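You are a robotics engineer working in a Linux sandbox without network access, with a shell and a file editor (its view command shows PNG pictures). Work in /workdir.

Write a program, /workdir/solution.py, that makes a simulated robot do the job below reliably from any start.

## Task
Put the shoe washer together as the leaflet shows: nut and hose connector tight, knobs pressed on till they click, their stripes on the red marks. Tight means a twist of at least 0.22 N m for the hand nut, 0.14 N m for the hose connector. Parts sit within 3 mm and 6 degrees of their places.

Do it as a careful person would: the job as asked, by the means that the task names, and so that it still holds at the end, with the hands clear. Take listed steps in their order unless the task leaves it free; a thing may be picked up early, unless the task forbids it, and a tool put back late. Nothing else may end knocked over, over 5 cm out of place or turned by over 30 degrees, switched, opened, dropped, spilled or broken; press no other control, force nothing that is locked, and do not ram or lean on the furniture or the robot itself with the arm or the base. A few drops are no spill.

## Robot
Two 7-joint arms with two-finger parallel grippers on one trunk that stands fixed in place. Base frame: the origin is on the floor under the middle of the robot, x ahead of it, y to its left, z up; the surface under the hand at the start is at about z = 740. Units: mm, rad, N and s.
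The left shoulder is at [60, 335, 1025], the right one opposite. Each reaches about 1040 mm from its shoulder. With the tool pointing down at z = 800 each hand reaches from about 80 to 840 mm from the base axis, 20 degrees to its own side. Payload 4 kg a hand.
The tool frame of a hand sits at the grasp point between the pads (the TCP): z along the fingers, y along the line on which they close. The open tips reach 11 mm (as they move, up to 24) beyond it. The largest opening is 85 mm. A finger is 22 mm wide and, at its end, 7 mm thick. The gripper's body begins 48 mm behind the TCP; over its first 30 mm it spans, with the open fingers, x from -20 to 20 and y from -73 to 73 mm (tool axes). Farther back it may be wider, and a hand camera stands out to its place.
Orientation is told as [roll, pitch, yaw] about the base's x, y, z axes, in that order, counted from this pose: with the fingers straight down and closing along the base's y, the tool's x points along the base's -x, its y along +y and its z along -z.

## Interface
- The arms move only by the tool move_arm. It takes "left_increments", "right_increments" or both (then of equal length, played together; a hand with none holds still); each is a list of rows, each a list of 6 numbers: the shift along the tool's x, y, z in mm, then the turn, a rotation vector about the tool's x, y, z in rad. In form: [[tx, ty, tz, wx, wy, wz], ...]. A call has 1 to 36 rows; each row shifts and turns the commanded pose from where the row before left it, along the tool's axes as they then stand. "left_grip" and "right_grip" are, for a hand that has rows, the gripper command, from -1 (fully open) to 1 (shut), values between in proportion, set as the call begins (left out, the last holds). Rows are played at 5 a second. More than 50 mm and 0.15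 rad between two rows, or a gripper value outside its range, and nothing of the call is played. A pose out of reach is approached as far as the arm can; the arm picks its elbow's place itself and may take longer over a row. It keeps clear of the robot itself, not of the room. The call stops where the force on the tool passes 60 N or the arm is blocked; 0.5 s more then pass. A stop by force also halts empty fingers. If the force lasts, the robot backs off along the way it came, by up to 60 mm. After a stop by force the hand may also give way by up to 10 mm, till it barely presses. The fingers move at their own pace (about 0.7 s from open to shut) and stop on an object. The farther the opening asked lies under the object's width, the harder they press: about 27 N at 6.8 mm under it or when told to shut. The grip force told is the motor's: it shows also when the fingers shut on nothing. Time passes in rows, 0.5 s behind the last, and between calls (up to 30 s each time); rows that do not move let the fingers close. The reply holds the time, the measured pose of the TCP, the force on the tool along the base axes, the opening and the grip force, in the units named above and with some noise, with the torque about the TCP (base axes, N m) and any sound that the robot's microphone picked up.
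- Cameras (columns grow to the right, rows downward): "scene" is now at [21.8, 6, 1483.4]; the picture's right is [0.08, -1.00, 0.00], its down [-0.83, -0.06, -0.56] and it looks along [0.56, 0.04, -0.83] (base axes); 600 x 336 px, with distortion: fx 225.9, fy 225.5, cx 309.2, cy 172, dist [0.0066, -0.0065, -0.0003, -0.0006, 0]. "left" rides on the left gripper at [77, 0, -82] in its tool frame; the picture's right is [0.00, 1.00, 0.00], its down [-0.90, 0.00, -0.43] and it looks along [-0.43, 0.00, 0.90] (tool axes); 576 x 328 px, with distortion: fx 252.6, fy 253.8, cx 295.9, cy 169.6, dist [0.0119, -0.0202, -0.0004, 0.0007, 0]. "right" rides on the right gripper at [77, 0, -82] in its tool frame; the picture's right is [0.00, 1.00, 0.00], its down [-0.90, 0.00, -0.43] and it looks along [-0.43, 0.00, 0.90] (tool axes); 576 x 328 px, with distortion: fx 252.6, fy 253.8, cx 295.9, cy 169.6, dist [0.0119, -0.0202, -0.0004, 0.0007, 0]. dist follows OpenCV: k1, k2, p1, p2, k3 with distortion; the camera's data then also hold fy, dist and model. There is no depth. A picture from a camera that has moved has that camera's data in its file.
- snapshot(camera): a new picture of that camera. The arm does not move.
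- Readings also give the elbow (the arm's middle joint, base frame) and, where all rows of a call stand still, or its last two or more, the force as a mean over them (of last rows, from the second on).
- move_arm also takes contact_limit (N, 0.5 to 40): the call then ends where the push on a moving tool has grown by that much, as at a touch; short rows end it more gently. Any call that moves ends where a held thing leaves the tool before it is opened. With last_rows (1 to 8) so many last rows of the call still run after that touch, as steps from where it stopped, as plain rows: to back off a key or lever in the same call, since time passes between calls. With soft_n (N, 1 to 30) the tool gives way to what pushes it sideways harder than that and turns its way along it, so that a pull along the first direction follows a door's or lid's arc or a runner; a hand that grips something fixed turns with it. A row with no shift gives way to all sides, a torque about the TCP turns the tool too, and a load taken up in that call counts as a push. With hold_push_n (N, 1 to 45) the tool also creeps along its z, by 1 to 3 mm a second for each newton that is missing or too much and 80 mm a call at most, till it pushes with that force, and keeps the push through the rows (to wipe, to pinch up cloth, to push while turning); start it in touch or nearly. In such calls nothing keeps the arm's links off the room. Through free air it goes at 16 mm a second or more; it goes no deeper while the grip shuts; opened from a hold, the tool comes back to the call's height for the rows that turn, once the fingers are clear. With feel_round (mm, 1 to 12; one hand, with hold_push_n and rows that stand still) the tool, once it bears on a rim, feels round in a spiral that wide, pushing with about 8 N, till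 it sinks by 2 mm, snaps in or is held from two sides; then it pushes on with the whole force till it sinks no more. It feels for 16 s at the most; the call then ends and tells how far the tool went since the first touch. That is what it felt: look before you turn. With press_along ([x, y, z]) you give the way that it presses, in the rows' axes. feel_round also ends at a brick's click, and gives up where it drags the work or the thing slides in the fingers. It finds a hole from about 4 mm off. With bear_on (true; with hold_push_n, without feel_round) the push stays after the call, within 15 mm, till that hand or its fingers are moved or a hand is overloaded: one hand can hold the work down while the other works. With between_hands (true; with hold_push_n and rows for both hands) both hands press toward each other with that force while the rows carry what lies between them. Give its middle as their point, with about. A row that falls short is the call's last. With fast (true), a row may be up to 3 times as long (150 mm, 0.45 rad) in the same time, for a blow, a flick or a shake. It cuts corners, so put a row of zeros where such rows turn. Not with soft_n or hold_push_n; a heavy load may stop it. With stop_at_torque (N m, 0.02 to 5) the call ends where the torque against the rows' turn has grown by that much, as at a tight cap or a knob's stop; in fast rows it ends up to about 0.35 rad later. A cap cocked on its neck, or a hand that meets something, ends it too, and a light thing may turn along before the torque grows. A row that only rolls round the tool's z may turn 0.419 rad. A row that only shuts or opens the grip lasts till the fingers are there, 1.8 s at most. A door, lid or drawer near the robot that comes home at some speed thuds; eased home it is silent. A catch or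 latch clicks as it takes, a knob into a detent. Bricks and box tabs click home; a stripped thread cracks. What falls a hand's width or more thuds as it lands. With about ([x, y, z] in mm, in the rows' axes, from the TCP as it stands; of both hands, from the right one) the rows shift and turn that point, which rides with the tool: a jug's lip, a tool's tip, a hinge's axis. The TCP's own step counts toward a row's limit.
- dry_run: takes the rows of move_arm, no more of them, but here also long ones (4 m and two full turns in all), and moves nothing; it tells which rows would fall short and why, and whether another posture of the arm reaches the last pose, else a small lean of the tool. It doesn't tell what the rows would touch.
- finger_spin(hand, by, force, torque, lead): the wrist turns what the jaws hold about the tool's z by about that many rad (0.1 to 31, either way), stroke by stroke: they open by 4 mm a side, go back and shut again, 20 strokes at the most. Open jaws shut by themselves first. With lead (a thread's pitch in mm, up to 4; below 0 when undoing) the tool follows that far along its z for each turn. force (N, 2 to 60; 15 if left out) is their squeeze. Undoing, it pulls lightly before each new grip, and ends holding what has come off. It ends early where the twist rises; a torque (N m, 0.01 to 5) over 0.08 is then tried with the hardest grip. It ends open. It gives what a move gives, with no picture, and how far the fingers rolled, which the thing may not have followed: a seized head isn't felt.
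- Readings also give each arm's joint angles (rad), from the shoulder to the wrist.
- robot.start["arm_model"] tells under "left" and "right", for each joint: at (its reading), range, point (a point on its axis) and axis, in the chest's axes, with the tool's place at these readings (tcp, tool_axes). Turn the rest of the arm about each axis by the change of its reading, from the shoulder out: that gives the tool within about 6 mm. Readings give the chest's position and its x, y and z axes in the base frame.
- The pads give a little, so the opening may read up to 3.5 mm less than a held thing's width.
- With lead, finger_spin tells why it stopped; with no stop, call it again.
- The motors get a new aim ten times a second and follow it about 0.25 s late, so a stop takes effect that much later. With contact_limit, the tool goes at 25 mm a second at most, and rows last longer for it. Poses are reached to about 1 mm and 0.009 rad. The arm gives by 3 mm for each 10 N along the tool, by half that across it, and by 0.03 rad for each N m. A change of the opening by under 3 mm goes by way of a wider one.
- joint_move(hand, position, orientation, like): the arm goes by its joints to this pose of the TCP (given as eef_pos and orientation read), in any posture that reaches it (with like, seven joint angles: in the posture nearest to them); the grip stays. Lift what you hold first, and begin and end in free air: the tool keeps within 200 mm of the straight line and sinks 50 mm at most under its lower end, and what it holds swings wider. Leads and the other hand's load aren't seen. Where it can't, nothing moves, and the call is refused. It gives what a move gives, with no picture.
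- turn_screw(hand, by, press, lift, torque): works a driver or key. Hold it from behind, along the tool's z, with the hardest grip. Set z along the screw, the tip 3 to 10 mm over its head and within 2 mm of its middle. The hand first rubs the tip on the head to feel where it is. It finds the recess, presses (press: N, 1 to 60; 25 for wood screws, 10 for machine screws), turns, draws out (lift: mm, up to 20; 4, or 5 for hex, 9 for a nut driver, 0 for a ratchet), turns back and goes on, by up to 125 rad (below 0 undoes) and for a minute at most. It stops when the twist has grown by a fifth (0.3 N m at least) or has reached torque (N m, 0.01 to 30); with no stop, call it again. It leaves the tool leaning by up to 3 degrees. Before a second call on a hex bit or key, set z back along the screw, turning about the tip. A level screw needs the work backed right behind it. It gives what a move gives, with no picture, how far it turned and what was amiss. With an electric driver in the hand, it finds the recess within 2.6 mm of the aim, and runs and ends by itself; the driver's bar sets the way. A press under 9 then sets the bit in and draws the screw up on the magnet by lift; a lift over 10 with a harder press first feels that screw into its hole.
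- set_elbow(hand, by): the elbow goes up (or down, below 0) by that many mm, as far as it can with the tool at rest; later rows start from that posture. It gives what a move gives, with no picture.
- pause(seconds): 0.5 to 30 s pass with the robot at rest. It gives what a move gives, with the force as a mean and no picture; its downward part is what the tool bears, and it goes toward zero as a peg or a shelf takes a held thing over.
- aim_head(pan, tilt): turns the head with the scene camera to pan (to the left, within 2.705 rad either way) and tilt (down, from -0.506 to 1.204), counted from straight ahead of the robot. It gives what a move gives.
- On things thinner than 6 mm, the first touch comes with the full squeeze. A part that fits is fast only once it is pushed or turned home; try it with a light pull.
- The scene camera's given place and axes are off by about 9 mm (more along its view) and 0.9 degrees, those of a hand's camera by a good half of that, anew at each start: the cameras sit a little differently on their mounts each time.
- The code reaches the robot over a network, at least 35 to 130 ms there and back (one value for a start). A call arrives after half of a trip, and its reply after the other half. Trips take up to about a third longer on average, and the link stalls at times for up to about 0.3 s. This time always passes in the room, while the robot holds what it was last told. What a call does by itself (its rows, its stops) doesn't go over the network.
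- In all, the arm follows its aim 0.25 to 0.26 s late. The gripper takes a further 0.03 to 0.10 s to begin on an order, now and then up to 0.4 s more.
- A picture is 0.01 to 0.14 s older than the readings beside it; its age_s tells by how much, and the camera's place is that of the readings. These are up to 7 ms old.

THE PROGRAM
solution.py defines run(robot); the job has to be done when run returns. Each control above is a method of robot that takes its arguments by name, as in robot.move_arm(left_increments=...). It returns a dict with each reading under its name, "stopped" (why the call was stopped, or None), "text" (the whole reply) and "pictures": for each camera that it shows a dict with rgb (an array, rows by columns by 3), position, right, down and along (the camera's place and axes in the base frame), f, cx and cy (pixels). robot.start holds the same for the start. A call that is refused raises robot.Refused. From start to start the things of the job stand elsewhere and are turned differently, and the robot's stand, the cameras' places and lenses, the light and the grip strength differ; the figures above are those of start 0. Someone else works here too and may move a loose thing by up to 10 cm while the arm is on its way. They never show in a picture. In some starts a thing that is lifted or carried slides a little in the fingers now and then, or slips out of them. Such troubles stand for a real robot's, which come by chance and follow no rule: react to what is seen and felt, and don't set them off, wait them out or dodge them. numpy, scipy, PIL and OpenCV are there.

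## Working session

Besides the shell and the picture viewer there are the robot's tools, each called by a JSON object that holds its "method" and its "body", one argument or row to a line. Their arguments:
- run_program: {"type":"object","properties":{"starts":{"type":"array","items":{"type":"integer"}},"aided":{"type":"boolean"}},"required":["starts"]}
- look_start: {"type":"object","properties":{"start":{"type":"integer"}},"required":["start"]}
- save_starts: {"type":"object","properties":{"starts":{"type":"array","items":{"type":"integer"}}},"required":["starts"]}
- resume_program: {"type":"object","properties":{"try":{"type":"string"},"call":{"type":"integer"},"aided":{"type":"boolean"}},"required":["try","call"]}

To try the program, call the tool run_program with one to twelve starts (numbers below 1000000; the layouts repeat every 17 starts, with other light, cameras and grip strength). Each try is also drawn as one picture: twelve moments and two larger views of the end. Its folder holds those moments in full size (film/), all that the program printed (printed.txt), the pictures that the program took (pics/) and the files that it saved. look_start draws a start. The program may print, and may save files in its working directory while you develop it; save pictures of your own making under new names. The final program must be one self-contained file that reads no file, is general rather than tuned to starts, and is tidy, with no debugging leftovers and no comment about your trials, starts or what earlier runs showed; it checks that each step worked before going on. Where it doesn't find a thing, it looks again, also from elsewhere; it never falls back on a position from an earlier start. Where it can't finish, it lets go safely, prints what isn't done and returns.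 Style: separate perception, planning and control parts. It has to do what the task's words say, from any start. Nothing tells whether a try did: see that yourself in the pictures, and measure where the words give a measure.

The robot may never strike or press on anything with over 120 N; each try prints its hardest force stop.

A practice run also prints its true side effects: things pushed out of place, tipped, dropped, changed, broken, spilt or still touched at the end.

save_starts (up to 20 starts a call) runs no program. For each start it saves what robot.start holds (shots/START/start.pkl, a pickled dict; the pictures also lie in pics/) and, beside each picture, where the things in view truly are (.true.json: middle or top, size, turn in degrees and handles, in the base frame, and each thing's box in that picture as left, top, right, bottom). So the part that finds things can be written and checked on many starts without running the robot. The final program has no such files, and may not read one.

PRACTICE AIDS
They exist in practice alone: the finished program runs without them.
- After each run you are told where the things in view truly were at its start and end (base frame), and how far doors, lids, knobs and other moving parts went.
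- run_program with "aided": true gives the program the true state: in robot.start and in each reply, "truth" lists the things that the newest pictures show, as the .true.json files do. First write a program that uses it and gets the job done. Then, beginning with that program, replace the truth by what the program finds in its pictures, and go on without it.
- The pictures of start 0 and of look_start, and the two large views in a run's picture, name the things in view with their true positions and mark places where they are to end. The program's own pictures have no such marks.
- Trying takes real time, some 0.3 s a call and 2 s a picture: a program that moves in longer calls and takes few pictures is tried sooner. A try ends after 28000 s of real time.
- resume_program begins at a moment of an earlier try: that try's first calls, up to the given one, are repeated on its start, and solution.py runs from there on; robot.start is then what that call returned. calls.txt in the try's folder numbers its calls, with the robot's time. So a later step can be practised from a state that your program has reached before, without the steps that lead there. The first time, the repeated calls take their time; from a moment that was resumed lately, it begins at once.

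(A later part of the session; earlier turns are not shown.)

{"method": "run_program", "body": {
  "starts": [216,217,218,219,220,221,222,223]
}}

```text
start 216: the program ran to its end; ended at 1591 s after 886 calls; force stops 0; side effects: none; picture: runs/023_start216/film.png
truly, at the start (base frame, mm): shoe washer middle [411.0, -4.0, 863.0], turned -89.0 degrees; wall brush middle [448.0, 225.0, 825.0], turned 83.0 degrees; wall brush middle [418.0, 348.0, 825.0], turned 52.0 degrees; lint filter middle [263.0, 491.0, 825.0], turned -117.0 degrees; wall brush middle [427.0, 524.0, 825.0], turned 82.0 degrees; wall brush middle [625.0, -449.0, 756.0], turned -88.0 degrees; wall brush middle [250.0, -469.0, 825.0], turned 92.0 degrees; lint filter middle [375.0, -340.0, 825.0], turned -33.0 degrees; wall brush middle [721.0, -379.0, 756.0], turned -94.0 degrees; wash disc middle [288.0, 278.0, 755.0], turned -86.0 degrees; black brush ring middle [400.0, -234.0, 755.0], turned -80.0 degrees; spindle spacer middle [556.0, 323.0, 748.0], turned 32.0 degrees; orange brush ring middle [648.0, -248.0, 755.0], turned -71.0 degrees; spindle spacer middle [660.0, 114.0, 748.0], turned -78.0 degrees; yellow brush ring middle [256.0, -233.0, 755.0], turned -84.0 degrees; soap cup middle [491.0, -322.0, 758.0], turned -87.0 degrees
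truly, at the end (base frame, mm): shoe washer middle [410.0, -4.0, 863.0], turned -89.0 degrees; wall brush middle [285.0, 84.0, 910.0], turned 46.0 degrees; wall brush middle [467.0, 89.0, 910.0], turned -44.0 degrees; lint filter middle [375.0, 129.0, 910.0], turned 1.0 degrees; wall brush middle [250.0, -8.0, 910.0], turned 91.0 degrees; wall brush middle [289.0, -99.0, 910.0], turned 136.0 degrees; wall brush middle [472.0, -94.0, 910.0], turned -134.0 degrees; lint filter middle [381.0, -139.0, 910.0], turned -178.0 degrees; wall brush middle [507.0, -2.0, 910.0], turned -89.0 degrees; wash disc middle [379.0, -5.0, 819.0], turned -88.0 degrees; black brush ring middle [378.0, -5.0, 849.0], turned -90.0 degrees; orange brush ring middle [378.0, -5.0, 895.0], turned -1.0 degrees; yellow brush ring middle [379.0, -5.0, 941.0], turned -89.0 degrees; soap cup middle [569.0, -33.0, 993.0], turned -89.0 degrees; hand nut middle [379.0, -5.0, 967.0], turned -9.0 degrees; hose connector middle [571.0, -100.0, 992.0], turned 93.0 degrees
70] M=[-0.01 0.02 0.02] w=28.30
t1554 r2418 c866 p110 stroke  resisted=True angle=-0.42 height=0.32 z=0.48 F=[0.70 0.70 -0.50] M=[0.02 0.00 -0.11] w=28.00
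t1555 r2423 c867 p110 tighten  angle=-0.52 z=0.47 twist=0.08 F=[1.50 -0.60 0.60]
t1556 r2428 c868 p110 tighten  angle=-0.62 z=0.48 twist=0.18 F=[0.50 -0.40 0.10]
t1557 r2435 c869 p110 tighten  angle=-0.67 z=0.47 twist=0.18 F=[0.10 0.60 0.90]
t1558 r2441 c870 p110 tighten  angle=-0.72 z=0.48 twist=0.25 F=[0.00 -0.30 0.50]
t1559 r2446 c871 p110 tighten  angle=-0.77 z=0.31 twist=0.23 F=[1.90 -1.60 0.10]
t1560 r2451 c872 p110 tighten  angle=-0.82 z=0.31 twist=0.37 F=[-0.50 -0.30 0.70]
t1563 r2457 c875 p111 washer  share=0.96 moved=[0.67 -0.62 0.22] doubt=[0.16 0.11 0.06]
t1563 r2457 c875 p111 seated hose connector  share=0.92 overlap=0.79 views=1.00 error=[-0.42 -1.05 -1.07 0.20]
t1582 r2475 c886 p114 washer  share=0.96 moved=[0.83 -0.21 0.10] doubt=[0.08 0.08 0.04]
t1582 r2475 c886 p114 washer  share=0.93 moved=[0.99 -0.31 0.13] doubt=[0.08 0.09 0.04]
t1582 r2475 c886 p114 washer  share=0.95 moved=[0.55 0.23 0.05] doubt=[0.09 0.09 0.04]
t1582 r2475 c886 p114 seated hand nut  share=0.67 overlap=0.55 views=3.00 error=[-0.59 0.59 -1.17 4.36]
t1582 r2476 c886 p114 seated wall brush  share=0.65 overlap=0.85 views=2.65 error=[-0.55 -2.10 1.56 -1.68]
t1582 r2476 c886 p114 seated wall brush  share=0.70 overlap=0.82 views=2.72 error=[-0.30 -0.18 0.05 -1.15]
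t1582 r2476 c886 p114 seated wall brush  share=0.80 overlap=0.80 views=2.54 error=[-0.40 0.39 -0.83 -2.48]
t1582 r2476 c886 p114 seated wall brush  share=0.74 overlap=0.75 views=2.57 error=[0.27 0.20 0.20 1.53]
t1582 r2477 c886 p114 seated wall brush  share=0.81 overlap=0.80 views=2.76 error=[0.99 0.13 0.59 3.06]
t1582 r2477 c886 p114 seated wall brush  share=0.62 overlap=0.89 views=2.24 error=[0.11 -0.93 0.57 4.59]
t1582 r2477 c886 p114 seated lint filter  share=0.58 overlap=0.90 views=2.86 error=[0.39 -0.15 -0.31 1.84]
t1582 r2477 c886 p114 seated lint filter  share=0.63 overlap=0.81 views=2.89 error=[-0.13 -1.54 2.15 -3.36]
t1582 r2478 c886 p114 seated knob  share=0.94 overlap=0.84 views=3.00 error=[0.49 0.02 -0.03 0.46]
t1582 r2478 c886 p114 seated knob  share=0.93 overlap=0.83 views=3.00 error=[0.63 0.06 -0.04 1.49]
t1582 r2479 c886 p114 seated soap cup  share=0.95 overlap=0.53 views=3.00 error=[-0.40 -0.48 -0.37 -0.38]
t1582 r2479 c886 p114 seated hose connector  share=0.85 overlap=0.45 views=2.17 error=[0.06 -0.86 -0.49 -0.95]
The shoe washer is together.

start 217: the program ran to its end; ended at 1292 s after 694 calls; force stops 0; side effects: none; picture: runs/023_start217/film.png
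truly, at the start (base frame, mm): shoe washer middle [502.0, -42.0, 863.0], turned -90.0 degrees; wall brush middle [466.0, 182.0, 825.0], turned 113.0 degrees; wall brush middle [330.0, 499.0, 825.0], turned -18.0 degrees; lint filter middle [473.0, 494.0, 825.0], turned -29.0 degrees; wall brush middle [651.0, 312.0, 825.0], turned 110.0 degrees; wall brush middle [265.0, -380.0, 825.0], turned 92.0 degrees; wall brush middle [747.0, -244.0, 825.0], turned 86.0 degrees; lint filter middle [578.0, -497.0, 835.0], turned 94.0 degrees; wall brush middle [421.0, -517.0, 825.0], turned -179.0 degrees; wash disc middle [341.0, 209.0, 755.0], turned -93.0 degrees; black brush ring middle [433.0, -279.0, 755.0], turned -73.0 degrees; spindle spacer middle [547.0, 161.0, 748.0], turned -100.0 degrees; orange brush ring middle [598.0, -280.0, 755.0], turned 63.0 degrees; spindle spacer middle [522.0, 268.0, 748.0], turned 144.0 degrees; yellow brush ring middle [308.0, -280.0, 755.0], turned 94.0 degrees; soap cup middle [502.0, -378.0, 758.0], turned -78.0 degrees
truly, at the end (base frame, mm): shoe washer middle [502.0, -42.0, 863.0], turned -90.0 degrees; wall brush middle [380.0, 51.0, 910.0], turned 45.0 degrees; wall brush middle [563.0, 49.0, 910.0], turned -46.0 degrees; lint filter middle [472.0, 92.0, 910.0], turned -1.0 degrees; wall brush middle [341.0, -41.0, 910.0], turned 90.0 degrees; wall brush middle [561.0, -133.0, 910.0], turned -136.0 degrees; wall brush middle [379.0, -132.0, 910.0], turned 135.0 degrees; lint filter middle [469.0, -176.0, 910.0], turned 179.0 degrees; wall brush middle [600.0, -43.0, 910.0], turned -90.0 degrees; wash disc middle [470.0, -42.0, 819.0], turned 180.0 degrees; black brush ring middle [471.0, -42.0, 849.0], turned -92.0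 degrees; orange brush ring middle [471.0, -42.0, 895.0], turned 88.0 degrees; yellow brush ring middle [470.0, -42.0, 941.0], turned 90.0 degrees; soap cup middle [660.0, -76.0, 993.0], turned 180.0 degrees; hand nut middle [471.0, -42.0, 967.0], turned -106.0 degrees; hose connector middle [660.0, -143.0, 992.0], turned -60.0 degrees
]
t1261 r1930 c675 p81 tighten  angle=-1.69 z=0.15 twist=0.18 F=[-2.40 -0.30 -0.10]
t1262 r1934 c676 p81 tighten  angle=-1.74 z=0.03 twist=0.22 F=[-2.80 0.40 0.40]
t1263 r1937 c677 p81 tighten  angle=-1.79 z=0.04 twist=0.15 F=[-2.20 -0.70 -0.30]
t1264 r1941 c678 p81 tighten  angle=-1.84 z=0.14 twist=0.13 F=[-3.00 -0.10 0.50]
t1265 r1945 c679 p81 tighten  angle=-1.94 z=0.24 twist=0.11 F=[-1.40 -1.70 0.10]
t1266 r1950 c680 p81 tighten  angle=-2.04 z=0.24 twist=0.19 F=[-0.80 -0.70 0.00]
t1267 r1954 c681 p81 tighten  angle=-2.09 z=0.24 twist=0.26 F=[-0.70 -2.20 -0.40]
t1268 r1958 c682 p81 tighten  angle=-2.14 z=0.55 twist=0.36 F=[-1.40 -2.40 0.10]
t1271 r1963 c685 p82 washer  share=0.95 moved=[-0.35 -0.11 0.18] doubt=[0.13 0.11 0.07]
t1271 r1963 c685 p82 seated hose connector  share=0.87 overlap=0.73 views=1.00 error=[-0.26 -0.18 -1.42 0.99]
t1282 r1973 c694 p85 washer  share=0.96 moved=[0.13 0.01 -0.05] doubt=[0.09 0.09 0.05]
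t1282 r1973 c694 p85 washer  share=0.94 moved=[0.01 0.31 -0.09] doubt=[0.10 0.10 0.05]
t1282 r1973 c694 p85 washer  share=0.95 moved=[0.07 -0.21 0.02] doubt=[0.11 0.09 0.06]
t1282 r1973 c694 p85 seated hand nut  share=0.91 overlap=0.62 views=3.00 error=[-0.28 -0.21 -1.45 10.19]
t1282 r1974 c694 p85 seated wall brush  share=0.72 overlap=0.87 views=1.54 error=[1.27 -1.40 -0.15 0.07]
t1282 r1974 c694 p85 seated wall brush  share=0.89 overlap=0.77 views=1.98 error=[-0.23 -0.11 -0.10 -2.83]
t1282 r1974 c694 p85 seated wall brush  share=0.70 overlap=0.90 views=1.52 error=[-0.13 -0.68 0.49 0.86]
t1282 r1974 c694 p85 seated wall brush  share=0.77 overlap=0.82 views=2.53 error=[1.03 -0.48 0.41 2.80]
t1282 r1975 c694 p85 seated wall brush  share=0.76 overlap=0.83 views=2.69 error=[-0.26 -0.31 0.88 -2.32]
t1282 r1975 c694 p85 seated wall brush  share=0.83 overlap=0.81 views=2.58 error=[0.95 0.37 0.67 1.71]
t1282 r1975 c694 p85 seated lint filter  share=0.68 overlap=0.88 views=2.83 error=[0.09 -0.38 0.60 -0.22]
t1282 r1975 c694 p85 seated lint filter  share=0.55 overlap=0.69 views=2.94 error=[-0.80 -1.41 0.88 -2.69]
t1282 r1976 c694 p85 seated knob  share=0.93 overlap=0.88 views=3.00 error=[0.12 -0.27 -0.41 -0.23]
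t1282 r1977 c694 p85 seated knob  share=0.90 overlap=0.87 views=3.00 error=[0.09 -0.17 -0.49 0.46]
t1282 r1977 c694 p85 seated soap cup  share=0.86 overlap=0.76 views=3.00 error=[-0.24 0.31 -0.70 -0.12]
t1282 r1977 c694 p85 seated hose connector  share=0.83 overlap=0.59 views=3.00 error=[-0.25 -0.09 0.04 0.53]
The shoe washer is together.

start 218: the program ran to its end; ended at 1492 s after 793 calls; force stops 0; side effects: none; picture: runs/023_start218/film.png
truly, at the start (base frame, mm): shoe washer middle [482.0, 0.0, 863.0], turned -90.0 degrees; wall brush middle [389.0, 541.0, 825.0], turned -39.0 degrees; wall brush middle [387.0, 414.0, 835.0], turned -91.0 degrees; lint filter middle [625.0, 466.0, 825.0], turned -168.0 degrees; wall brush middle [521.0, 272.0, 756.0], turned -178.0 degrees; wall brush middle [416.0, -572.0, 755.0], turned 2.0 degrees; wall brush middle [498.0, -559.0, 755.0], turned 36.0 degrees; lint filter middle [485.0, -479.0, 825.0], turned 11.0 degrees; wall brush middle [668.0, -380.0, 825.0], turned 93.0 degrees; wash disc middle [386.0, 257.0, 755.0], turned -175.0 degrees; black brush ring middle [506.0, -249.0, 755.0], turned -79.0 degrees; spindle spacer middle [609.0, 322.0, 748.0], turned 102.0 degrees; orange brush ring middle [690.0, -286.0, 755.0], turned -171.0 degrees; spindle spacer middle [463.0, 526.0, 748.0], turned -100.0 degrees; yellow brush ring middle [333.0, -276.0, 755.0], turned -97.0 degrees; soap cup middle [591.0, -306.0, 758.0], turned -91.0 degrees
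truly, at the end (base frame, mm): shoe washer middle [481.0, 0.0, 863.0], turned -90.0 degrees; wall brush middle [542.0, 91.0, 910.0], turned -45.0 degrees; wall brush middle [359.0, 92.0, 910.0], turned 45.0 degrees; lint filter middle [450.0, 134.0, 910.0], turned 0.0 degrees; wall brush middle [580.0, 0.0, 910.0], turned -90.0 degrees; wall brush middle [321.0, 0.0, 910.0], turned 90.0 degrees; wall brush middle [541.0, -91.0, 910.0], turned -135.0 degrees; lint filter middle [450.0, -134.0, 910.0], turned 180.0 degrees; wall brush middle [359.0, -92.0, 910.0], turned 135.0 degrees; wash disc middle [450.0, 0.0, 819.0], turned 180.0 degrees; black brush ring middle [450.0, 0.0, 849.0], turned -90.0 degrees; orange brush ring middle [450.0, 0.0, 895.0], turned -180.0 degrees; yellow brush ring middle [450.0, 0.0, 941.0], turned -90.0 degrees; soap cup middle [640.0, -33.0, 993.0], turned 180.0 degrees; hand nut middle [450.0, 0.0, 967.0], turned 10.0 degrees; hose connector middle [640.0, -100.0, 992.0], turned 51.0 degrees
gle=-2.40 height=0.45 z=0.68 F=[-0.20 1.90 -0.30] M=[0.00 -0.05 0.00] w=27.90
t1463 r2251 c775 p99 stroke  resisted=True angle=0.36 height=0.35 z=0.06 F=[-0.10 0.20 -0.30] M=[-0.01 0.04 -0.15] w=27.80
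t1464 r2255 c776 p99 tighten  angle=0.26 z=0.08 twist=0.16 F=[-0.40 -0.60 0.20]
t1465 r2259 c777 p99 tighten  angle=0.21 z=0.08 twist=0.22 F=[1.00 0.40 0.60]
t1466 r2265 c778 p99 tighten  angle=0.16 z=0.08 twist=0.23 F=[0.20 -0.70 -0.80]
t1467 r2270 c779 p99 tighten  angle=0.11 z=0.08 twist=0.22 F=[0.30 0.90 -0.20]
t1468 r2276 c780 p99 tighten  angle=0.06 z=-0.01 twist=0.33 F=[1.50 0.30 0.30]
t1469 r2280 c781 p99 again  twist=0.28
t1472 r2286 c784 p100 washer  share=0.95 moved=[0.11 -0.07 -0.01] doubt=[0.08 0.11 0.04]
t1472 r2286 c784 p100 seated hose connector  share=1.00 overlap=0.77 views=1.00 error=[0.34 -0.46 -1.68 -1.63]
t1483 r2297 c793 p103 washer  share=0.97 moved=[-0.05 0.28 0.04] doubt=[0.09 0.09 0.05]
t1483 r2297 c793 p103 washer  share=0.97 moved=[0.37 -0.67 -0.05] doubt=[0.07 0.08 0.05]
t1483 r2297 c793 p103 washer  share=0.93 moved=[-0.12 0.25 0.00] doubt=[0.10 0.10 0.05]
t1483 r2298 c793 p103 seated hand nut  share=0.71 overlap=0.62 views=3.00 error=[0.30 -0.25 -0.71 -4.70]
t1483 r2298 c793 p103 seated wall brush  share=0.73 overlap=0.90 views=1.83 error=[-0.50 -0.47 1.29 -0.14]
t1483 r2298 c793 p103 seated wall brush  share=0.75 overlap=0.82 views=2.44 error=[-0.15 -0.28 0.68 -1.94]
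t1483 r2298 c793 p103 seated wall brush  share=0.69 overlap=0.83 views=2.69 error=[0.14 -0.03 1.09 -2.01]
t1483 r2298 c793 p103 seated wall brush  share=0.69 overlap=0.85 views=2.85 error=[-0.18 -1.27 1.53 -2.11]
t1483 r2299 c793 p103 seated wall brush  share=0.78 overlap=0.81 views=2.69 error=[0.66 0.40 0.14 1.03]
t1483 r2299 c793 p103 seated wall brush  share=0.76 overlap=0.79 views=2.55 error=[0.20 -0.46 0.52 1.06]
t1483 r2299 c793 p103 seated lint filter  share=0.65 overlap=0.86 views=2.91 error=[-0.18 -1.97 2.69 -3.12]
t1483 r2299 c793 p103 seated lint filter  share=0.60 overlap=0.87 views=2.31 error=[1.31 0.04 -1.20 5.12]
t1483 r2300 c793 p103 seated knob  share=0.93 overlap=0.87 views=3.00 error=[-0.15 -0.28 0.12 0.70]
t1483 r2301 c793 p103 seated knob  share=0.94 overlap=0.85 views=3.00 error=[-0.08 -0.12 0.15 0.47]
t1483 r2301 c793 p103 seated soap cup  share=0.94 overlap=0.74 views=2.99 error=[-0.41 -0.11 -0.28 -0.40]
t1483 r2301 c793 p103 seated hose connector  share=0.86 overlap=0.56 views=2.07 error=[-0.28 0.02 0.29 0.62]
The shoe washer is together.

start 219: the program ran to its end; ended at 1343 s after 735 calls; force stops 0; side effects: none; picture: runs/023_start219/film.png
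truly, at the start (base frame, mm): shoe washer middle [541.0, 151.0, 863.0], turned -89.0 degrees; wall brush middle [566.0, 701.0, 825.0], turned 121.0 degrees; wall brush middle [455.0, 655.0, 825.0], turned 35.0 degrees; lint filter middle [731.0, 627.0, 825.0], turned -13.0 degrees; wall brush middle [634.0, 414.0, 825.0], turned -120.0 degrees; wall brush middle [413.0, -325.0, 825.0], turned 29.0 degrees; wall brush middle [606.0, -194.0, 825.0], turned -151.0 degrees; lint filter middle [814.0, -172.0, 825.0], turned 43.0 degrees; wall brush middle [687.0, -198.0, 825.0], turned -171.0 degrees; wash disc middle [405.0, 406.0, 755.0], turned -94.0 degrees; black brush ring middle [499.0, -86.0, 755.0], turned -77.0 degrees; spindle spacer middle [524.0, 373.0, 748.0], turned 38.0 degrees; orange brush ring middle [654.0, -87.0, 755.0], turned 161.0 degrees; spindle spacer middle [731.0, 352.0, 748.0], turned 180.0 degrees; yellow brush ring middle [371.0, -95.0, 755.0], turned -91.0 degrees; soap cup middle [532.0, -191.0, 758.0], turned -89.0 degrees
truly, at the end (base frame, mm): shoe washer middle [541.0, 151.0, 863.0], turned -89.0 degrees; wall brush middle [417.0, 241.0, 910.0], turned 46.0 degrees; wall brush middle [380.0, 149.0, 910.0], turned 91.0 degrees; lint filter middle [508.0, 284.0, 910.0], turned 1.0 degrees; wall brush middle [600.0, 242.0, 910.0], turned -44.0 degrees; wall brush middle [420.0, 58.0, 910.0], turned 136.0 degrees; wall brush middle [639.0, 151.0, 910.0], turned -89.0 degrees; lint filter middle [512.0, 16.0, 910.0], turned -180.0 degrees; wall brush middle [602.0, 60.0, 910.0], turned -134.0 degrees; wash disc middle [510.0, 150.0, 819.0], turned -89.0 degrees; black brush ring middle [510.0, 150.0, 849.0], turned -94.0 degrees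; orange brush ring middle [509.0, 150.0, 895.0], turned -178.0 degrees; yellow brush ring middle [509.0, 150.0, 941.0], turned -90.0 degrees; soap cup middle [700.0, 119.0, 993.0], turned 1.0 degrees; hand nut middle [510.0, 150.0, 967.0], turned -6.0 degrees; hose connector middle [701.0, 53.0, 992.0], turned 59.0 degrees
e angle=-0.90 height=1.37 z=2.19 F=[4.20 1.60 1.40] M=[0.01 0.00 0.01] w=28.30
t1293 r2210 c708 p81 stroke  resisted=False angle=-0.90 height=1.00 z=2.77 F=[-3.60 -2.80 4.20] M=[0.03 0.09 -0.02] w=27.90
t1303 r2239 c713 p81 stroke  resisted=False angle=-0.90 height=0.62 z=-0.51 F=[0.60 1.50 -0.60] M=[-0.06 0.15 -0.01] w=28.20
t1310 r2256 c718 p81 stroke  resisted=True angle=0.10 height=0.48 z=0.87 F=[-0.40 0.50 0.20] M=[-0.05 -0.03 -0.16] w=28.10
t1311 r2260 c719 p81 tighten  angle=-0.00 z=0.75 twist=0.20 F=[-2.30 -1.30 0.30]
t1312 r2265 c720 p81 tighten  angle=-0.05 z=0.76 twist=0.33 F=[-2.70 -1.10 0.30]
t1313 r2269 c721 p81 again  twist=0.32
t1316 r2275 c724 p82 washer  share=0.95 moved=[-0.14 -0.12 0.04] doubt=[0.10 0.14 0.05]
t1316 r2275 c724 p82 seated hose connector  share=0.98 overlap=0.81 views=1.00 error=[-0.10 0.04 -0.76 -0.82]
t1335 r2293 c735 p85 washer  share=0.98 moved=[-0.14 -0.93 -0.03] doubt=[0.09 0.09 0.05]
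t1335 r2293 c735 p85 washer  share=0.97 moved=[0.26 -0.42 -0.02] doubt=[0.08 0.08 0.05]
t1335 r2293 c735 p85 washer  share=0.98 moved=[-0.59 -0.64 -0.02] doubt=[0.11 0.10 0.05]
t1335 r2293 c735 p85 seated hand nut  share=0.78 overlap=0.64 views=3.00 error=[-0.34 0.38 -0.46 2.44]
t1335 r2293 c735 p85 seated wall brush  share=0.79 overlap=0.89 views=2.15 error=[-0.90 -0.69 1.73 0.41]
t1335 r2293 c735 p85 seated wall brush  share=0.88 overlap=0.85 views=1.97 error=[-1.57 0.22 -0.66 -3.69]
t1335 r2294 c735 p85 seated wall brush  share=0.81 overlap=0.81 views=2.52 error=[-0.32 -0.73 0.56 -2.07]
t1335 r2294 c735 p85 seated wall brush  share=0.77 overlap=0.83 views=2.49 error=[0.88 -0.18 1.66 4.93]
t1335 r2294 c735 p85 seated wall brush  share=0.81 overlap=0.83 views=2.70 error=[1.56 -0.76 2.09 2.46]
t1335 r2294 c735 p85 seated wall brush  share=0.83 overlap=0.82 views=2.60 error=[0.26 0.01 0.63 -2.00]
t1335 r2294 c735 p85 seated lint filter  share=0.76 overlap=0.90 views=2.79 error=[-0.32 -0.77 -0.98 -1.96]
t1335 r2295 c735 p85 seated lint filter  share=0.77 overlap=0.72 views=2.94 error=[0.82 0.13 0.82 5.95]
t1335 r2295 c735 p85 seated knob  share=0.94 overlap=0.87 views=3.00 error=[-0.14 -0.87 -0.21 1.16]
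t1335 r2296 c735 p85 seated knob  share=0.92 overlap=0.91 views=3.00 error=[-0.04 -0.96 -0.54 2.66]
t1335 r2296 c735 p85 seated soap cup  share=0.99 overlap=0.75 views=3.00 error=[0.82 -0.69 -0.22 0.13]
t1335 r2297 c735 p85 seated hose connector  share=0.88 overlap=0.74 views=3.00 error=[-0.18 0.62 0.44 0.35]
The shoe washer is together.

start 220: the program ran to its end; ended at 1832 s after 952 calls; force stops 0; side effects: none; picture: runs/023_start220/film.png
truly, at the start (base frame, mm): shoe washer middle [565.0, 55.0, 863.0], turned -92.0 degrees; wall brush middle [650.0, 537.0, 825.0], turned -118.0 degrees; wall brush middle [636.0, 261.0, 825.0], turned 74.0 degrees; lint filter middle [731.0, 489.0, 825.0], turned -36.0 degrees; wall brush middle [722.0, 269.0, 825.0], turned -120.0 degrees; wall brush middle [368.0, -423.0, 825.0], turned -28.0 degrees; wall brush middle [391.0, -291.0, 825.0], turned 167.0 degrees; lint filter middle [731.0, -150.0, 825.0], turned 115.0 degrees; wall brush middle [445.0, -428.0, 825.0], turned -174.0 degrees; wash disc middle [430.0, 323.0, 755.0], turned -91.0 degrees; black brush ring middle [548.0, -188.0, 755.0], turned -84.0 degrees; spindle spacer middle [769.0, 380.0, 748.0], turned 75.0 degrees; orange brush ring middle [757.0, -254.0, 755.0], turned 77.0 degrees; spindle spacer middle [552.0, 272.0, 748.0], turned -96.0 degrees; yellow brush ring middle [425.0, -179.0, 755.0], turned -89.0 degrees; soap cup middle [648.0, -158.0, 758.0], turned 148.0 degrees
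truly, at the end (base frame, mm): shoe washer middle [565.0, 55.0, 863.0], turned -92.0 degrees; wall brush middle [623.0, -38.0, 910.0], turned -137.0 degrees; wall brush middle [446.0, 150.0, 910.0], turned 43.0 degrees; lint filter middle [538.0, 190.0, 910.0], turned -2.0 degrees; wall brush middle [663.0, 52.0, 910.0], turned -92.0 degrees; wall brush middle [405.0, 61.0, 910.0], turned 89.0 degrees; wall brush middle [440.0, -32.0, 910.0], turned 134.0 degrees; lint filter middle [530.0, -77.0, 910.0], turned 178.0 degrees; wall brush middle [628.0, 144.0, 910.0], turned -47.0 degrees; wash disc middle [534.0, 56.0, 819.0], turned -92.0 degrees; black brush ring middle [534.0, 56.0, 849.0], turned -90.0 degrees; orange brush ring middle [534.0, 56.0, 895.0], turned 88.0 degrees; yellow brush ring middle [534.0, 57.0, 941.0], turned -91.0 degrees; soap cup middle [723.0, 18.0, 993.0], turned 179.0 degrees; hand nut middle [534.0, 56.0, 967.0], turned 21.0 degrees; hose connector middle [721.0, -49.0, 992.0], turned 10.0 degrees
129 stroke  resisted=False angle=-0.90 height=1.15 z=1.67 F=[0.80 0.20 0.10] M=[0.00 -0.03 0.02] w=28.00
t1786 r2457 c929 p129 stroke  resisted=False angle=-0.90 height=0.65 z=1.37 F=[-2.20 -0.20 1.60] M=[-0.04 0.16 -0.01] w=28.20
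t1795 r2477 c934 p129 stroke  resisted=True angle=0.06 height=0.38 z=0.30 F=[0.40 0.50 -0.10] M=[0.03 0.03 -0.24] w=28.00
t1796 r2481 c935 p129 tighten  angle=-0.04 z=0.10 twist=0.26 F=[-0.40 -0.30 -0.20]
t1797 r2484 c936 p129 again  twist=0.23
t1798 r2488 c937 p129 tighten  angle=-0.09 z=0.11 twist=0.23 F=[-0.10 -0.60 0.20]
t1799 r2491 c938 p129 tighten  angle=-0.14 z=0.11 twist=0.45 F=[-0.40 -0.40 0.30]
t1802 r2496 c941 p130 washer  share=0.98 moved=[0.49 -0.00 0.02] doubt=[0.09 0.19 0.07]
t1802 r2496 c941 p130 seated hose connector  share=1.00 overlap=0.64 views=1.00 error=[-0.13 -0.26 -1.40 -0.08]
t1821 r2513 c952 p133 washer  share=0.97 moved=[0.69 0.20 0.00] doubt=[0.09 0.08 0.05]
t1821 r2513 c952 p133 washer  share=0.95 moved=[0.32 0.01 0.03] doubt=[0.08 0.08 0.05]
t1821 r2513 c952 p133 washer  share=0.98 moved=[0.47 0.12 0.05] doubt=[0.08 0.08 0.05]
t1821 r2513 c952 p133 seated hand nut  share=0.71 overlap=0.51 views=3.00 error=[0.36 -0.18 -2.31 0.48]
t1821 r2513 c952 p133 seated wall brush  share=0.69 overlap=0.89 views=2.86 error=[-0.08 -0.81 0.22 2.02]
t1821 r2514 c952 p133 seated wall brush  share=0.85 overlap=0.87 views=2.80 error=[-0.08 -0.27 -0.00 -1.91]
t1821 r2514 c952 p133 seated wall brush  share=0.73 overlap=0.90 views=2.04 error=[-0.53 -0.58 0.33 -3.20]
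t1821 r2514 c952 p133 seated wall brush  share=0.74 overlap=0.81 views=2.73 error=[1.07 -0.11 1.56 0.37]
t1821 r2514 c952 p133 seated wall brush  share=0.77 overlap=0.82 views=2.81 error=[0.65 -0.36 0.87 2.29]
t1821 r2515 c952 p133 seated wall brush  share=0.84 overlap=0.82 views=2.75 error=[1.87 0.71 0.02 3.38]
t1821 r2515 c952 p133 seated lint filter  share=0.72 overlap=0.81 views=2.81 error=[-0.92 -0.29 -0.44 -1.37]
t1821 r2515 c952 p133 seated lint filter  share=0.75 overlap=0.79 views=2.60 error=[-0.70 -1.32 1.70 -2.06]
t1821 r2516 c952 p133 seated knob  share=0.96 overlap=0.88 views=2.80 error=[0.88 -0.02 0.01 1.29]
t1821 r2516 c952 p133 seated knob  share=0.92 overlap=0.87 views=2.74 error=[0.73 -0.17 0.10 1.90]
t1821 r2517 c952 p133 seated soap cup  share=0.95 overlap=0.63 views=2.92 error=[-0.69 -0.09 -0.19 0.71]
t1821 r2517 c952 p133 seated hose connector  share=0.87 overlap=0.62 views=3.00 error=[-0.07 -0.57 -0.35 0.13]
The shoe washer is together.

start 221: the program ran to its end; ended at 1656 s after 907 calls; force stops 0; side effects: none; picture: runs/023_start221/film.png
truly, at the start (base frame, mm): shoe washer middle [482.0, 0.0, 863.0], turned -90.0 degrees; wall brush middle [415.0, 527.0, 825.0], turned 37.0 degrees; wall brush middle [325.0, 496.0, 825.0], turned -11.0 degrees; lint filter middle [649.0, 195.0, 825.0], turned 89.0 degrees; wall brush middle [581.0, 200.0, 825.0], turned -111.0 degrees; wall brush middle [290.0, -410.0, 835.0], turned -90.0 degrees; wall brush middle [366.0, -465.0, 825.0], turned 172.0 degrees; lint filter middle [719.0, -444.0, 825.0], turned 17.0 degrees; wall brush middle [552.0, -230.0, 825.0], turned -35.0 degrees; wash disc middle [354.0, 258.0, 755.0], turned -86.0 degrees; black brush ring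 middle [448.0, -232.0, 755.0], turned -80.0 degrees; orange brush ring middle [707.0, -254.0, 755.0], turned 86.0 degrees; spindle spacer middle [493.0, 232.0, 748.0], turned -99.0 degrees; yellow brush ring middle [291.0, -239.0, 755.0], turned -35.0 degrees; soap cup middle [448.0, -326.0, 758.0], turned -97.0 degrees; hand nut middle [621.0, 325.0, 751.0], turned 168.0 degrees
truly, at the end (base frame, mm): shoe washer middle [481.0, 0.0, 863.0], turned -90.0 degrees; wall brush middle [359.0, 91.0, 910.0], turned 45.0 degrees; wall brush middle [542.0, 91.0, 910.0], turned -45.0 degrees; lint filter middle [451.0, 134.0, 910.0], turned 0.0 degrees; wall brush middle [321.0, 0.0, 910.0], turned 90.0 degrees; wall brush middle [542.0, -91.0, 910.0], turned -135.0 degrees; wall brush middle [358.0, -91.0, 910.0], turned 135.0 degrees; lint filter middle [449.0, -134.0, 910.0], turned 180.0 degrees; wall brush middle [579.0, -1.0, 910.0], turned -90.0 degrees; wash disc middle [450.0, 0.0, 819.0], turned -91.0 degrees; black brush ring middle [450.0, 0.0, 849.0], turned 1.0 degrees; orange brush ring middle [450.0, 0.0, 895.0], turned 87.0 degrees; yellow brush ring middle [450.0, 0.0, 941.0], turned 0.0 degrees; soap cup middle [640.0, -33.0, 993.0], turned 0.0 degrees; hand nut middle [450.0, 0.0, 967.0], turned 116.0 degrees; hose connector middle [640.0, -100.0, 992.0], turned -180.0 degrees
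 1.70] M=[-0.01 0.01 -0.02] w=27.90
t1615 r2264 c887 p112 stroke  resisted=True angle=0.28 height=0 z=0.97 F=[0.20 1.60 -0.10] M=[0.01 0.01 -0.14] w=27.90
t1616 r2268 c888 p112 tighten  angle=0.18 z=0.97 twist=0.19 F=[0.20 0.40 1.70]
t1617 r2272 c889 p112 tighten  angle=0.13 z=1.17 twist=0.18 F=[0.90 1.60 2.80]
t1618 r2276 c890 p112 tighten  angle=0.08 z=1.07 twist=0.26 F=[0.10 0.80 0.30]
t1619 r2280 c891 p112 tighten  angle=0.03 z=1.07 twist=0.24 F=[-0.50 0.00 0.60]
t1620 r2283 c892 p112 tighten  angle=-0.02 z=1.07 twist=0.21 F=[0.40 0.00 -0.20]
t1621 r2287 c893 p112 tighten  angle=-0.07 z=1.08 twist=0.41 F=[0.60 -1.00 -0.20]
t1624 r2291 c896 p113 washer  share=0.89 moved=[0.20 -0.04 -0.01] doubt=[0.23 0.60 0.19]
t1624 r2291 c896 p113 seated hose connector  share=0.92 overlap=0.81 views=1.00 error=[0.03 0.04 -0.86 -0.55]
t1644 r2308 c907 p116 washer  share=0.98 moved=[0.18 -0.31 -0.02] doubt=[0.09 0.08 0.05]
t1644 r2308 c907 p116 washer  share=0.96 moved=[-0.14 -0.09 -0.05] doubt=[0.10 0.10 0.05]
t1644 r2308 c907 p116 washer  share=0.96 moved=[-0.23 -0.49 0.02] doubt=[0.08 0.08 0.05]
t1644 r2308 c907 p116 seated hand nut  share=0.71 overlap=0.64 views=3.00 error=[-0.30 -0.13 -0.75 2.74]
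t1644 r2308 c907 p116 seated wall brush  share=0.73 overlap=0.85 views=2.54 error=[0.60 -0.26 1.74 -0.79]
t1644 r2308 c907 p116 seated wall brush  share=0.83 overlap=0.88 views=2.68 error=[-1.67 -0.16 -0.52 -2.88]
t1644 r2308 c907 p116 seated wall brush  share=0.78 overlap=0.85 views=1.96 error=[-1.34 -0.39 0.35 -4.03]
t1644 r2309 c907 p116 seated wall brush  share=0.72 overlap=0.85 views=2.44 error=[0.66 -0.40 0.34 0.44]
t1644 r2309 c907 p116 seated wall brush  share=0.83 overlap=0.81 views=2.74 error=[0.97 0.14 -0.32 3.10]
t1644 r2309 c907 p116 seated wall brush  share=0.78 overlap=0.82 views=2.68 error=[2.11 0.39 -1.35 1.92]
t1644 r2309 c907 p116 seated lint filter  share=0.69 overlap=0.89 views=2.70 error=[0.55 -0.59 0.06 1.23]
t1644 r2309 c907 p116 seated lint filter  share=0.71 overlap=0.88 views=2.87 error=[1.41 -0.54 0.87 6.05]
t1644 r2310 c907 p116 seated knob  share=0.90 overlap=0.89 views=3.00 error=[0.25 -0.55 -0.56 -0.38]
t1644 r2311 c907 p116 seated knob  share=0.89 overlap=0.91 views=3.00 error=[0.20 -0.48 -0.37 -0.30]
t1644 r2311 c907 p116 seated soap cup  share=0.99 overlap=0.78 views=3.00 error=[0.25 -0.03 -0.62 -0.06]
t1644 r2311 c907 p116 seated hose connector  share=0.80 overlap=0.69 views=3.00 error=[0.19 0.33 -0.51 0.57]
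The shoe washer is together.

start 222: the program ran to its end; ended at 1795 s after 1018 calls; force stops 0; side effects: none; picture: runs/023_start222/film.png
truly, at the start (base frame, mm): shoe washer middle [465.0, 13.0, 863.0], turned -87.0 degrees; wall brush middle [424.0, 521.0, 825.0], turned 51.0 degrees; wall brush middle [676.0, 422.0, 825.0], turned -35.0 degrees; lint filter middle [622.0, 351.0, 825.0], turned 118.0 degrees; wall brush middle [536.0, 415.0, 835.0], turned -90.0 degrees; wall brush middle [482.0, -349.0, 825.0], turned -79.0 degrees; wall brush middle [419.0, -416.0, 835.0], turned -125.0 degrees; lint filter middle [774.0, -263.0, 825.0], turned 13.0 degrees; wall brush middle [636.0, -308.0, 756.0], turned -16.0 degrees; wash disc middle [345.0, 289.0, 755.0], turned 88.0 degrees; black brush ring middle [440.0, -230.0, 755.0], turned -101.0 degrees; spindle spacer middle [583.0, 252.0, 748.0], turned 153.0 degrees; orange brush ring middle [569.0, -258.0, 755.0], turned -94.0 degrees; spindle spacer middle [456.0, 263.0, 748.0], turned -77.0 degrees; yellow brush ring middle [314.0, -264.0, 755.0], turned -87.0 degrees; soap cup middle [702.0, -188.0, 758.0], turned 177.0 degrees
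truly, at the end (base frame, mm): shoe washer middle [465.0, 13.0, 863.0], turned -87.0 degrees; wall brush middle [338.0, 97.0, 910.0], turned 49.0 degrees; wall brush middle [520.0, 107.0, 910.0], turned -42.0 degrees; lint filter middle [441.0, -123.0, 910.0], turned -177.0 degrees; wall brush middle [305.0, 4.0, 910.0], turned 93.0 degrees; wall brush middle [530.0, -75.0, 910.0], turned -132.0 degrees; wall brush middle [348.0, -86.0, 910.0], turned 138.0 degrees; lint filter middle [427.0, 145.0, 910.0], turned 3.0 degrees; wall brush middle [563.0, 18.0, 910.0], turned -86.0 degrees; wash disc middle [434.0, 11.0, 819.0], turned 93.0 degrees; black brush ring middle [434.0, 11.0, 849.0], turned -87.0 degrees; orange brush ring middle [434.0, 11.0, 895.0], turned -86.0 degrees; yellow brush ring middle [434.0, 11.0, 941.0], turned -86.0 degrees; soap cup middle [625.0, -11.0, 993.0], turned 93.0 degrees; hand nut middle [434.0, 11.0, 967.0], turned -178.0 degrees; hose connector middle [629.0, -78.0, 992.0], turned -79.0 degrees
0.03] w=28.10
t1757 r3213 c992 p125 stroke  resisted=True angle=0.16 height=0.31 z=1.38 F=[-0.40 0.00 1.50] M=[-0.02 0.01 -0.10] w=27.90
t1758 r3220 c993 p125 tighten  angle=0.06 z=1.28 twist=0.21 F=[0.20 -0.20 2.40]
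t1759 r3228 c994 p125 tighten  angle=0.01 z=0.98 twist=0.23 F=[-0.40 -0.20 2.90]
t1760 r3235 c995 p125 tighten  angle=-0.04 z=0.99 twist=0.23 F=[0.40 -0.40 3.40]
t1761 r3242 c996 p125 tighten  angle=-0.09 z=0.99 twist=0.24 F=[0.00 0.20 3.30]
t1762 r3248 c997 p125 tighten  angle=-0.14 z=1.10 twist=0.23 F=[-0.40 -0.40 3.00]
t1763 r3254 c998 p125 tighten  angle=-0.19 z=1.11 twist=0.44 F=[1.50 0.70 2.70]
t1766 r3259 c1001 p126 washer  share=0.91 moved=[-0.01 -0.40 -0.04] doubt=[0.09 0.18 0.06]
t1766 r3259 c1001 p126 seated hose connector  share=0.94 overlap=0.75 views=1.00 error=[-0.39 0.33 -1.54 -0.18]
t1786 r3275 c1012 p129 washer  share=0.96 moved=[0.39 -0.27 -0.04] doubt=[0.08 0.09 0.05]
t1786 r3275 c1012 p129 washer  share=0.94 moved=[0.35 0.01 0.01] doubt=[0.08 0.08 0.05]
t1786 r3275 c1012 p129 washer  share=0.96 moved=[0.03 -0.43 -0.06] doubt=[0.10 0.09 0.04]
t1786 r3276 c1012 p129 seated hand nut  share=0.84 overlap=0.62 views=3.00 error=[0.67 0.25 -1.35 10.39]
t1786 r3276 c1012 p129 seated wall brush  share=0.70 overlap=0.85 views=2.86 error=[0.05 -0.73 0.44 0.34]
t1786 r3276 c1012 p129 seated wall brush  share=0.76 overlap=0.90 views=1.98 error=[-0.22 -0.34 0.44 -2.26]
t1786 r3276 c1012 p129 seated wall brush  share=0.82 overlap=0.80 views=2.52 error=[0.11 -0.67 1.06 -2.68]
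t1786 r3277 c1012 p129 seated wall brush  share=0.72 overlap=0.84 views=2.70 error=[1.50 -0.28 0.46 2.61]
t1786 r3277 c1012 p129 seated wall brush  share=0.75 overlap=0.80 views=2.61 error=[-0.56 0.36 -0.05 -1.48]
t1786 r3277 c1012 p129 seated wall brush  share=0.71 overlap=0.86 views=2.74 error=[-0.20 -0.60 0.23 2.99]
t1786 r3277 c1012 p129 seated lint filter  share=0.66 overlap=0.90 views=2.46 error=[0.87 -0.99 0.03 0.14]
t1786 r3277 c1012 p129 seated lint filter  share=0.62 overlap=0.86 views=2.88 error=[0.76 -1.06 1.74 5.07]
t1786 r3278 c1012 p129 seated knob  share=0.80 overlap=0.90 views=2.11 error=[-0.12 -0.52 0.62 0.95]
t1786 r3279 c1012 p129 seated knob  share=0.93 overlap=0.88 views=2.99 error=[0.19 -0.41 0.29 0.32]
t1786 r3279 c1012 p129 seated soap cup  share=0.98 overlap=0.76 views=3.00 error=[0.20 -0.22 -0.34 -0.41]
t1786 r3279 c1012 p129 seated hose connector  share=0.83 overlap=0.67 views=3.00 error=[-0.05 0.13 0.18 -0.45]
The shoe washer is together.

start 223: the program ran to its end; ended at 1296 s after 706 calls; force stops 0; side effects: none; picture: runs/023_start223/film.png
truly, at the start (base frame, mm): shoe washer middle [409.0, -65.0, 863.0], turned -94.0 degrees; wall brush middle [571.0, 319.0, 825.0], turned -103.0 degrees; wall brush middle [538.0, 258.0, 825.0], turned -23.0 degrees; lint filter middle [660.0, 133.0, 825.0], turned 116.0 degrees; wall brush middle [494.0, 476.0, 825.0], turned 71.0 degrees; wall brush middle [240.0, -526.0, 825.0], turned 103.0 degrees; wall brush middle [288.0, -415.0, 825.0], turned -33.0 degrees; lint filter middle [370.0, -523.0, 825.0], turned 33.0 degrees; wall brush middle [652.0, -397.0, 825.0], turned 86.0 degrees; wash disc middle [296.0, 207.0, 755.0], turned -97.0 degrees; black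 brush ring middle [400.0, -300.0, 755.0], turned -90.0 degrees; spindle spacer middle [422.0, 206.0, 748.0], turned -66.0 degrees; orange brush ring middle [553.0, -306.0, 755.0], turned -97.0 degrees; spindle spacer middle [342.0, 442.0, 748.0], turned -113.0 degrees; yellow brush ring middle [290.0, -308.0, 755.0], turned 80.0 degrees; hand nut middle [576.0, 152.0, 751.0], turned -62.0 degrees
truly, at the end (base frame, mm): shoe washer middle [409.0, -64.0, 863.0], turned -94.0 degrees; wall brush middle [249.0, -54.0, 910.0], turned 87.0 degrees; wall brush middle [291.0, 35.0, 910.0], turned 41.0 degrees; lint filter middle [386.0, 71.0, 910.0], turned -4.0 degrees; wall brush middle [474.0, 23.0, 910.0], turned -49.0 degrees; wall brush middle [506.0, -71.0, 910.0], turned -94.0 degrees; wall brush middle [462.0, -160.0, 910.0], turned -138.0 degrees; lint filter middle [368.0, -197.0, 910.0], turned 176.0 degrees; wall brush middle [280.0, -147.0, 910.0], turned 131.0 degrees; wash disc middle [377.0, -62.0, 819.0], turned 177.0 degrees; black brush ring middle [377.0, -62.0, 849.0], turned -93.0 degrees; orange brush ring middle [377.0, -62.0, 895.0], turned -3.0 degrees; yellow brush ring middle [378.0, -63.0, 941.0], turned 85.0 degrees; soap cup middle [565.0, -107.0, 993.0], turned 176.0 degrees; hand nut middle [377.0, -62.0, 967.0], turned -89.0 degrees; hose connector middle [561.0, -174.0, 992.0], turned 130.0 degrees
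roke  resisted=True angle=-1.77 height=0.86 z=1.08 F=[0.20 0.20 0.10] M=[0.01 -0.02 -0.13] w=29.00
t1260 r2160 c684 p85 tighten  angle=-1.87 z=0.98 twist=0.20 F=[-1.00 -2.80 0.10]
t1268 r2173 c689 p85 stroke  resisted=True angle=2.30 height=0.83 z=1.18 F=[1.70 -0.70 0.80] M=[-0.04 0.00 -0.14] w=29.00
t1269 r2178 c690 p85 tighten  angle=2.20 z=1.08 twist=0.19 F=[0.00 -1.00 0.60]
t1270 r2182 c691 p85 tighten  angle=2.15 z=1.08 twist=0.19 F=[0.10 -0.20 0.40]
t1271 r2187 c692 p85 tighten  angle=2.10 z=1.08 twist=0.21 F=[0.10 0.30 -0.70]
t1272 r2193 c693 p85 tighten  angle=2.05 z=1.08 twist=0.30 F=[0.50 0.80 0.00]
t1273 r2197 c694 p85 again  twist=0.32
t1276 r2202 c697 p86 washer  share=0.94 moved=[0.06 -0.02 -0.06] doubt=[0.11 0.10 0.04]
t1276 r2202 c697 p86 seated hose connector  share=1.00 overlap=0.75 views=1.00 error=[-0.70 0.42 -1.59 -0.76]
t1286 r2212 c706 p89 washer  share=0.94 moved=[-0.01 0.15 -0.02] doubt=[0.09 0.09 0.05]
t1286 r2212 c706 p89 washer  share=0.92 moved=[-0.42 0.28 -0.05] doubt=[0.10 0.11 0.05]
t1286 r2212 c706 p89 washer  share=0.93 moved=[0.08 -0.40 -0.02] doubt=[0.09 0.09 0.06]
t1286 r2212 c706 p89 seated hand nut  share=0.79 overlap=0.60 views=3.00 error=[-0.29 0.31 -0.85 6.22]
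t1286 r2212 c706 p89 seated wall brush  share=0.82 overlap=0.82 views=2.49 error=[-0.98 0.58 0.35 -3.41]
t1286 r2213 c706 p89 seated wall brush  share=0.72 overlap=0.80 views=2.62 error=[-0.04 -1.25 1.55 -3.09]
t1286 r2213 c706 p89 seated wall brush  share=0.77 overlap=0.87 views=2.01 error=[0.46 -1.85 1.46 1.55]
t1286 r2213 c706 p89 seated wall brush  share=0.85 overlap=0.84 views=2.56 error=[2.14 -0.32 0.06 3.44]
t1286 r2213 c706 p89 seated wall brush  share=0.69 overlap=0.83 views=2.66 error=[0.33 -0.04 1.13 -0.26]
t1286 r2214 c706 p89 seated wall brush  share=0.78 overlap=0.81 views=2.46 error=[0.19 -0.84 1.82 1.93]
t1286 r2214 c706 p89 seated lint filter  share=0.57 overlap=0.90 views=2.88 error=[0.95 0.34 -0.18 3.71]
t1286 r2214 c706 p89 seated lint filter  share=0.66 overlap=0.82 views=2.78 error=[-0.45 -0.72 0.30 -4.57]
t1286 r2215 c706 p89 seated knob  share=0.92 overlap=0.87 views=3.00 error=[-0.21 -0.28 0.15 -2.02]
t1286 r2216 c706 p89 seated knob  share=0.89 overlap=0.87 views=3.00 error=[-0.28 -0.02 0.21 0.04]
t1286 r2216 c706 p89 seated soap cup  share=0.94 overlap=0.58 views=2.79 error=[0.57 0.41 -0.18 -0.77]
t1286 r2216 c706 p89 seated hose connector  share=0.90 overlap=0.62 views=2.35 error=[0.41 0.02 0.06 -0.32]
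The shoe washer is together.
```

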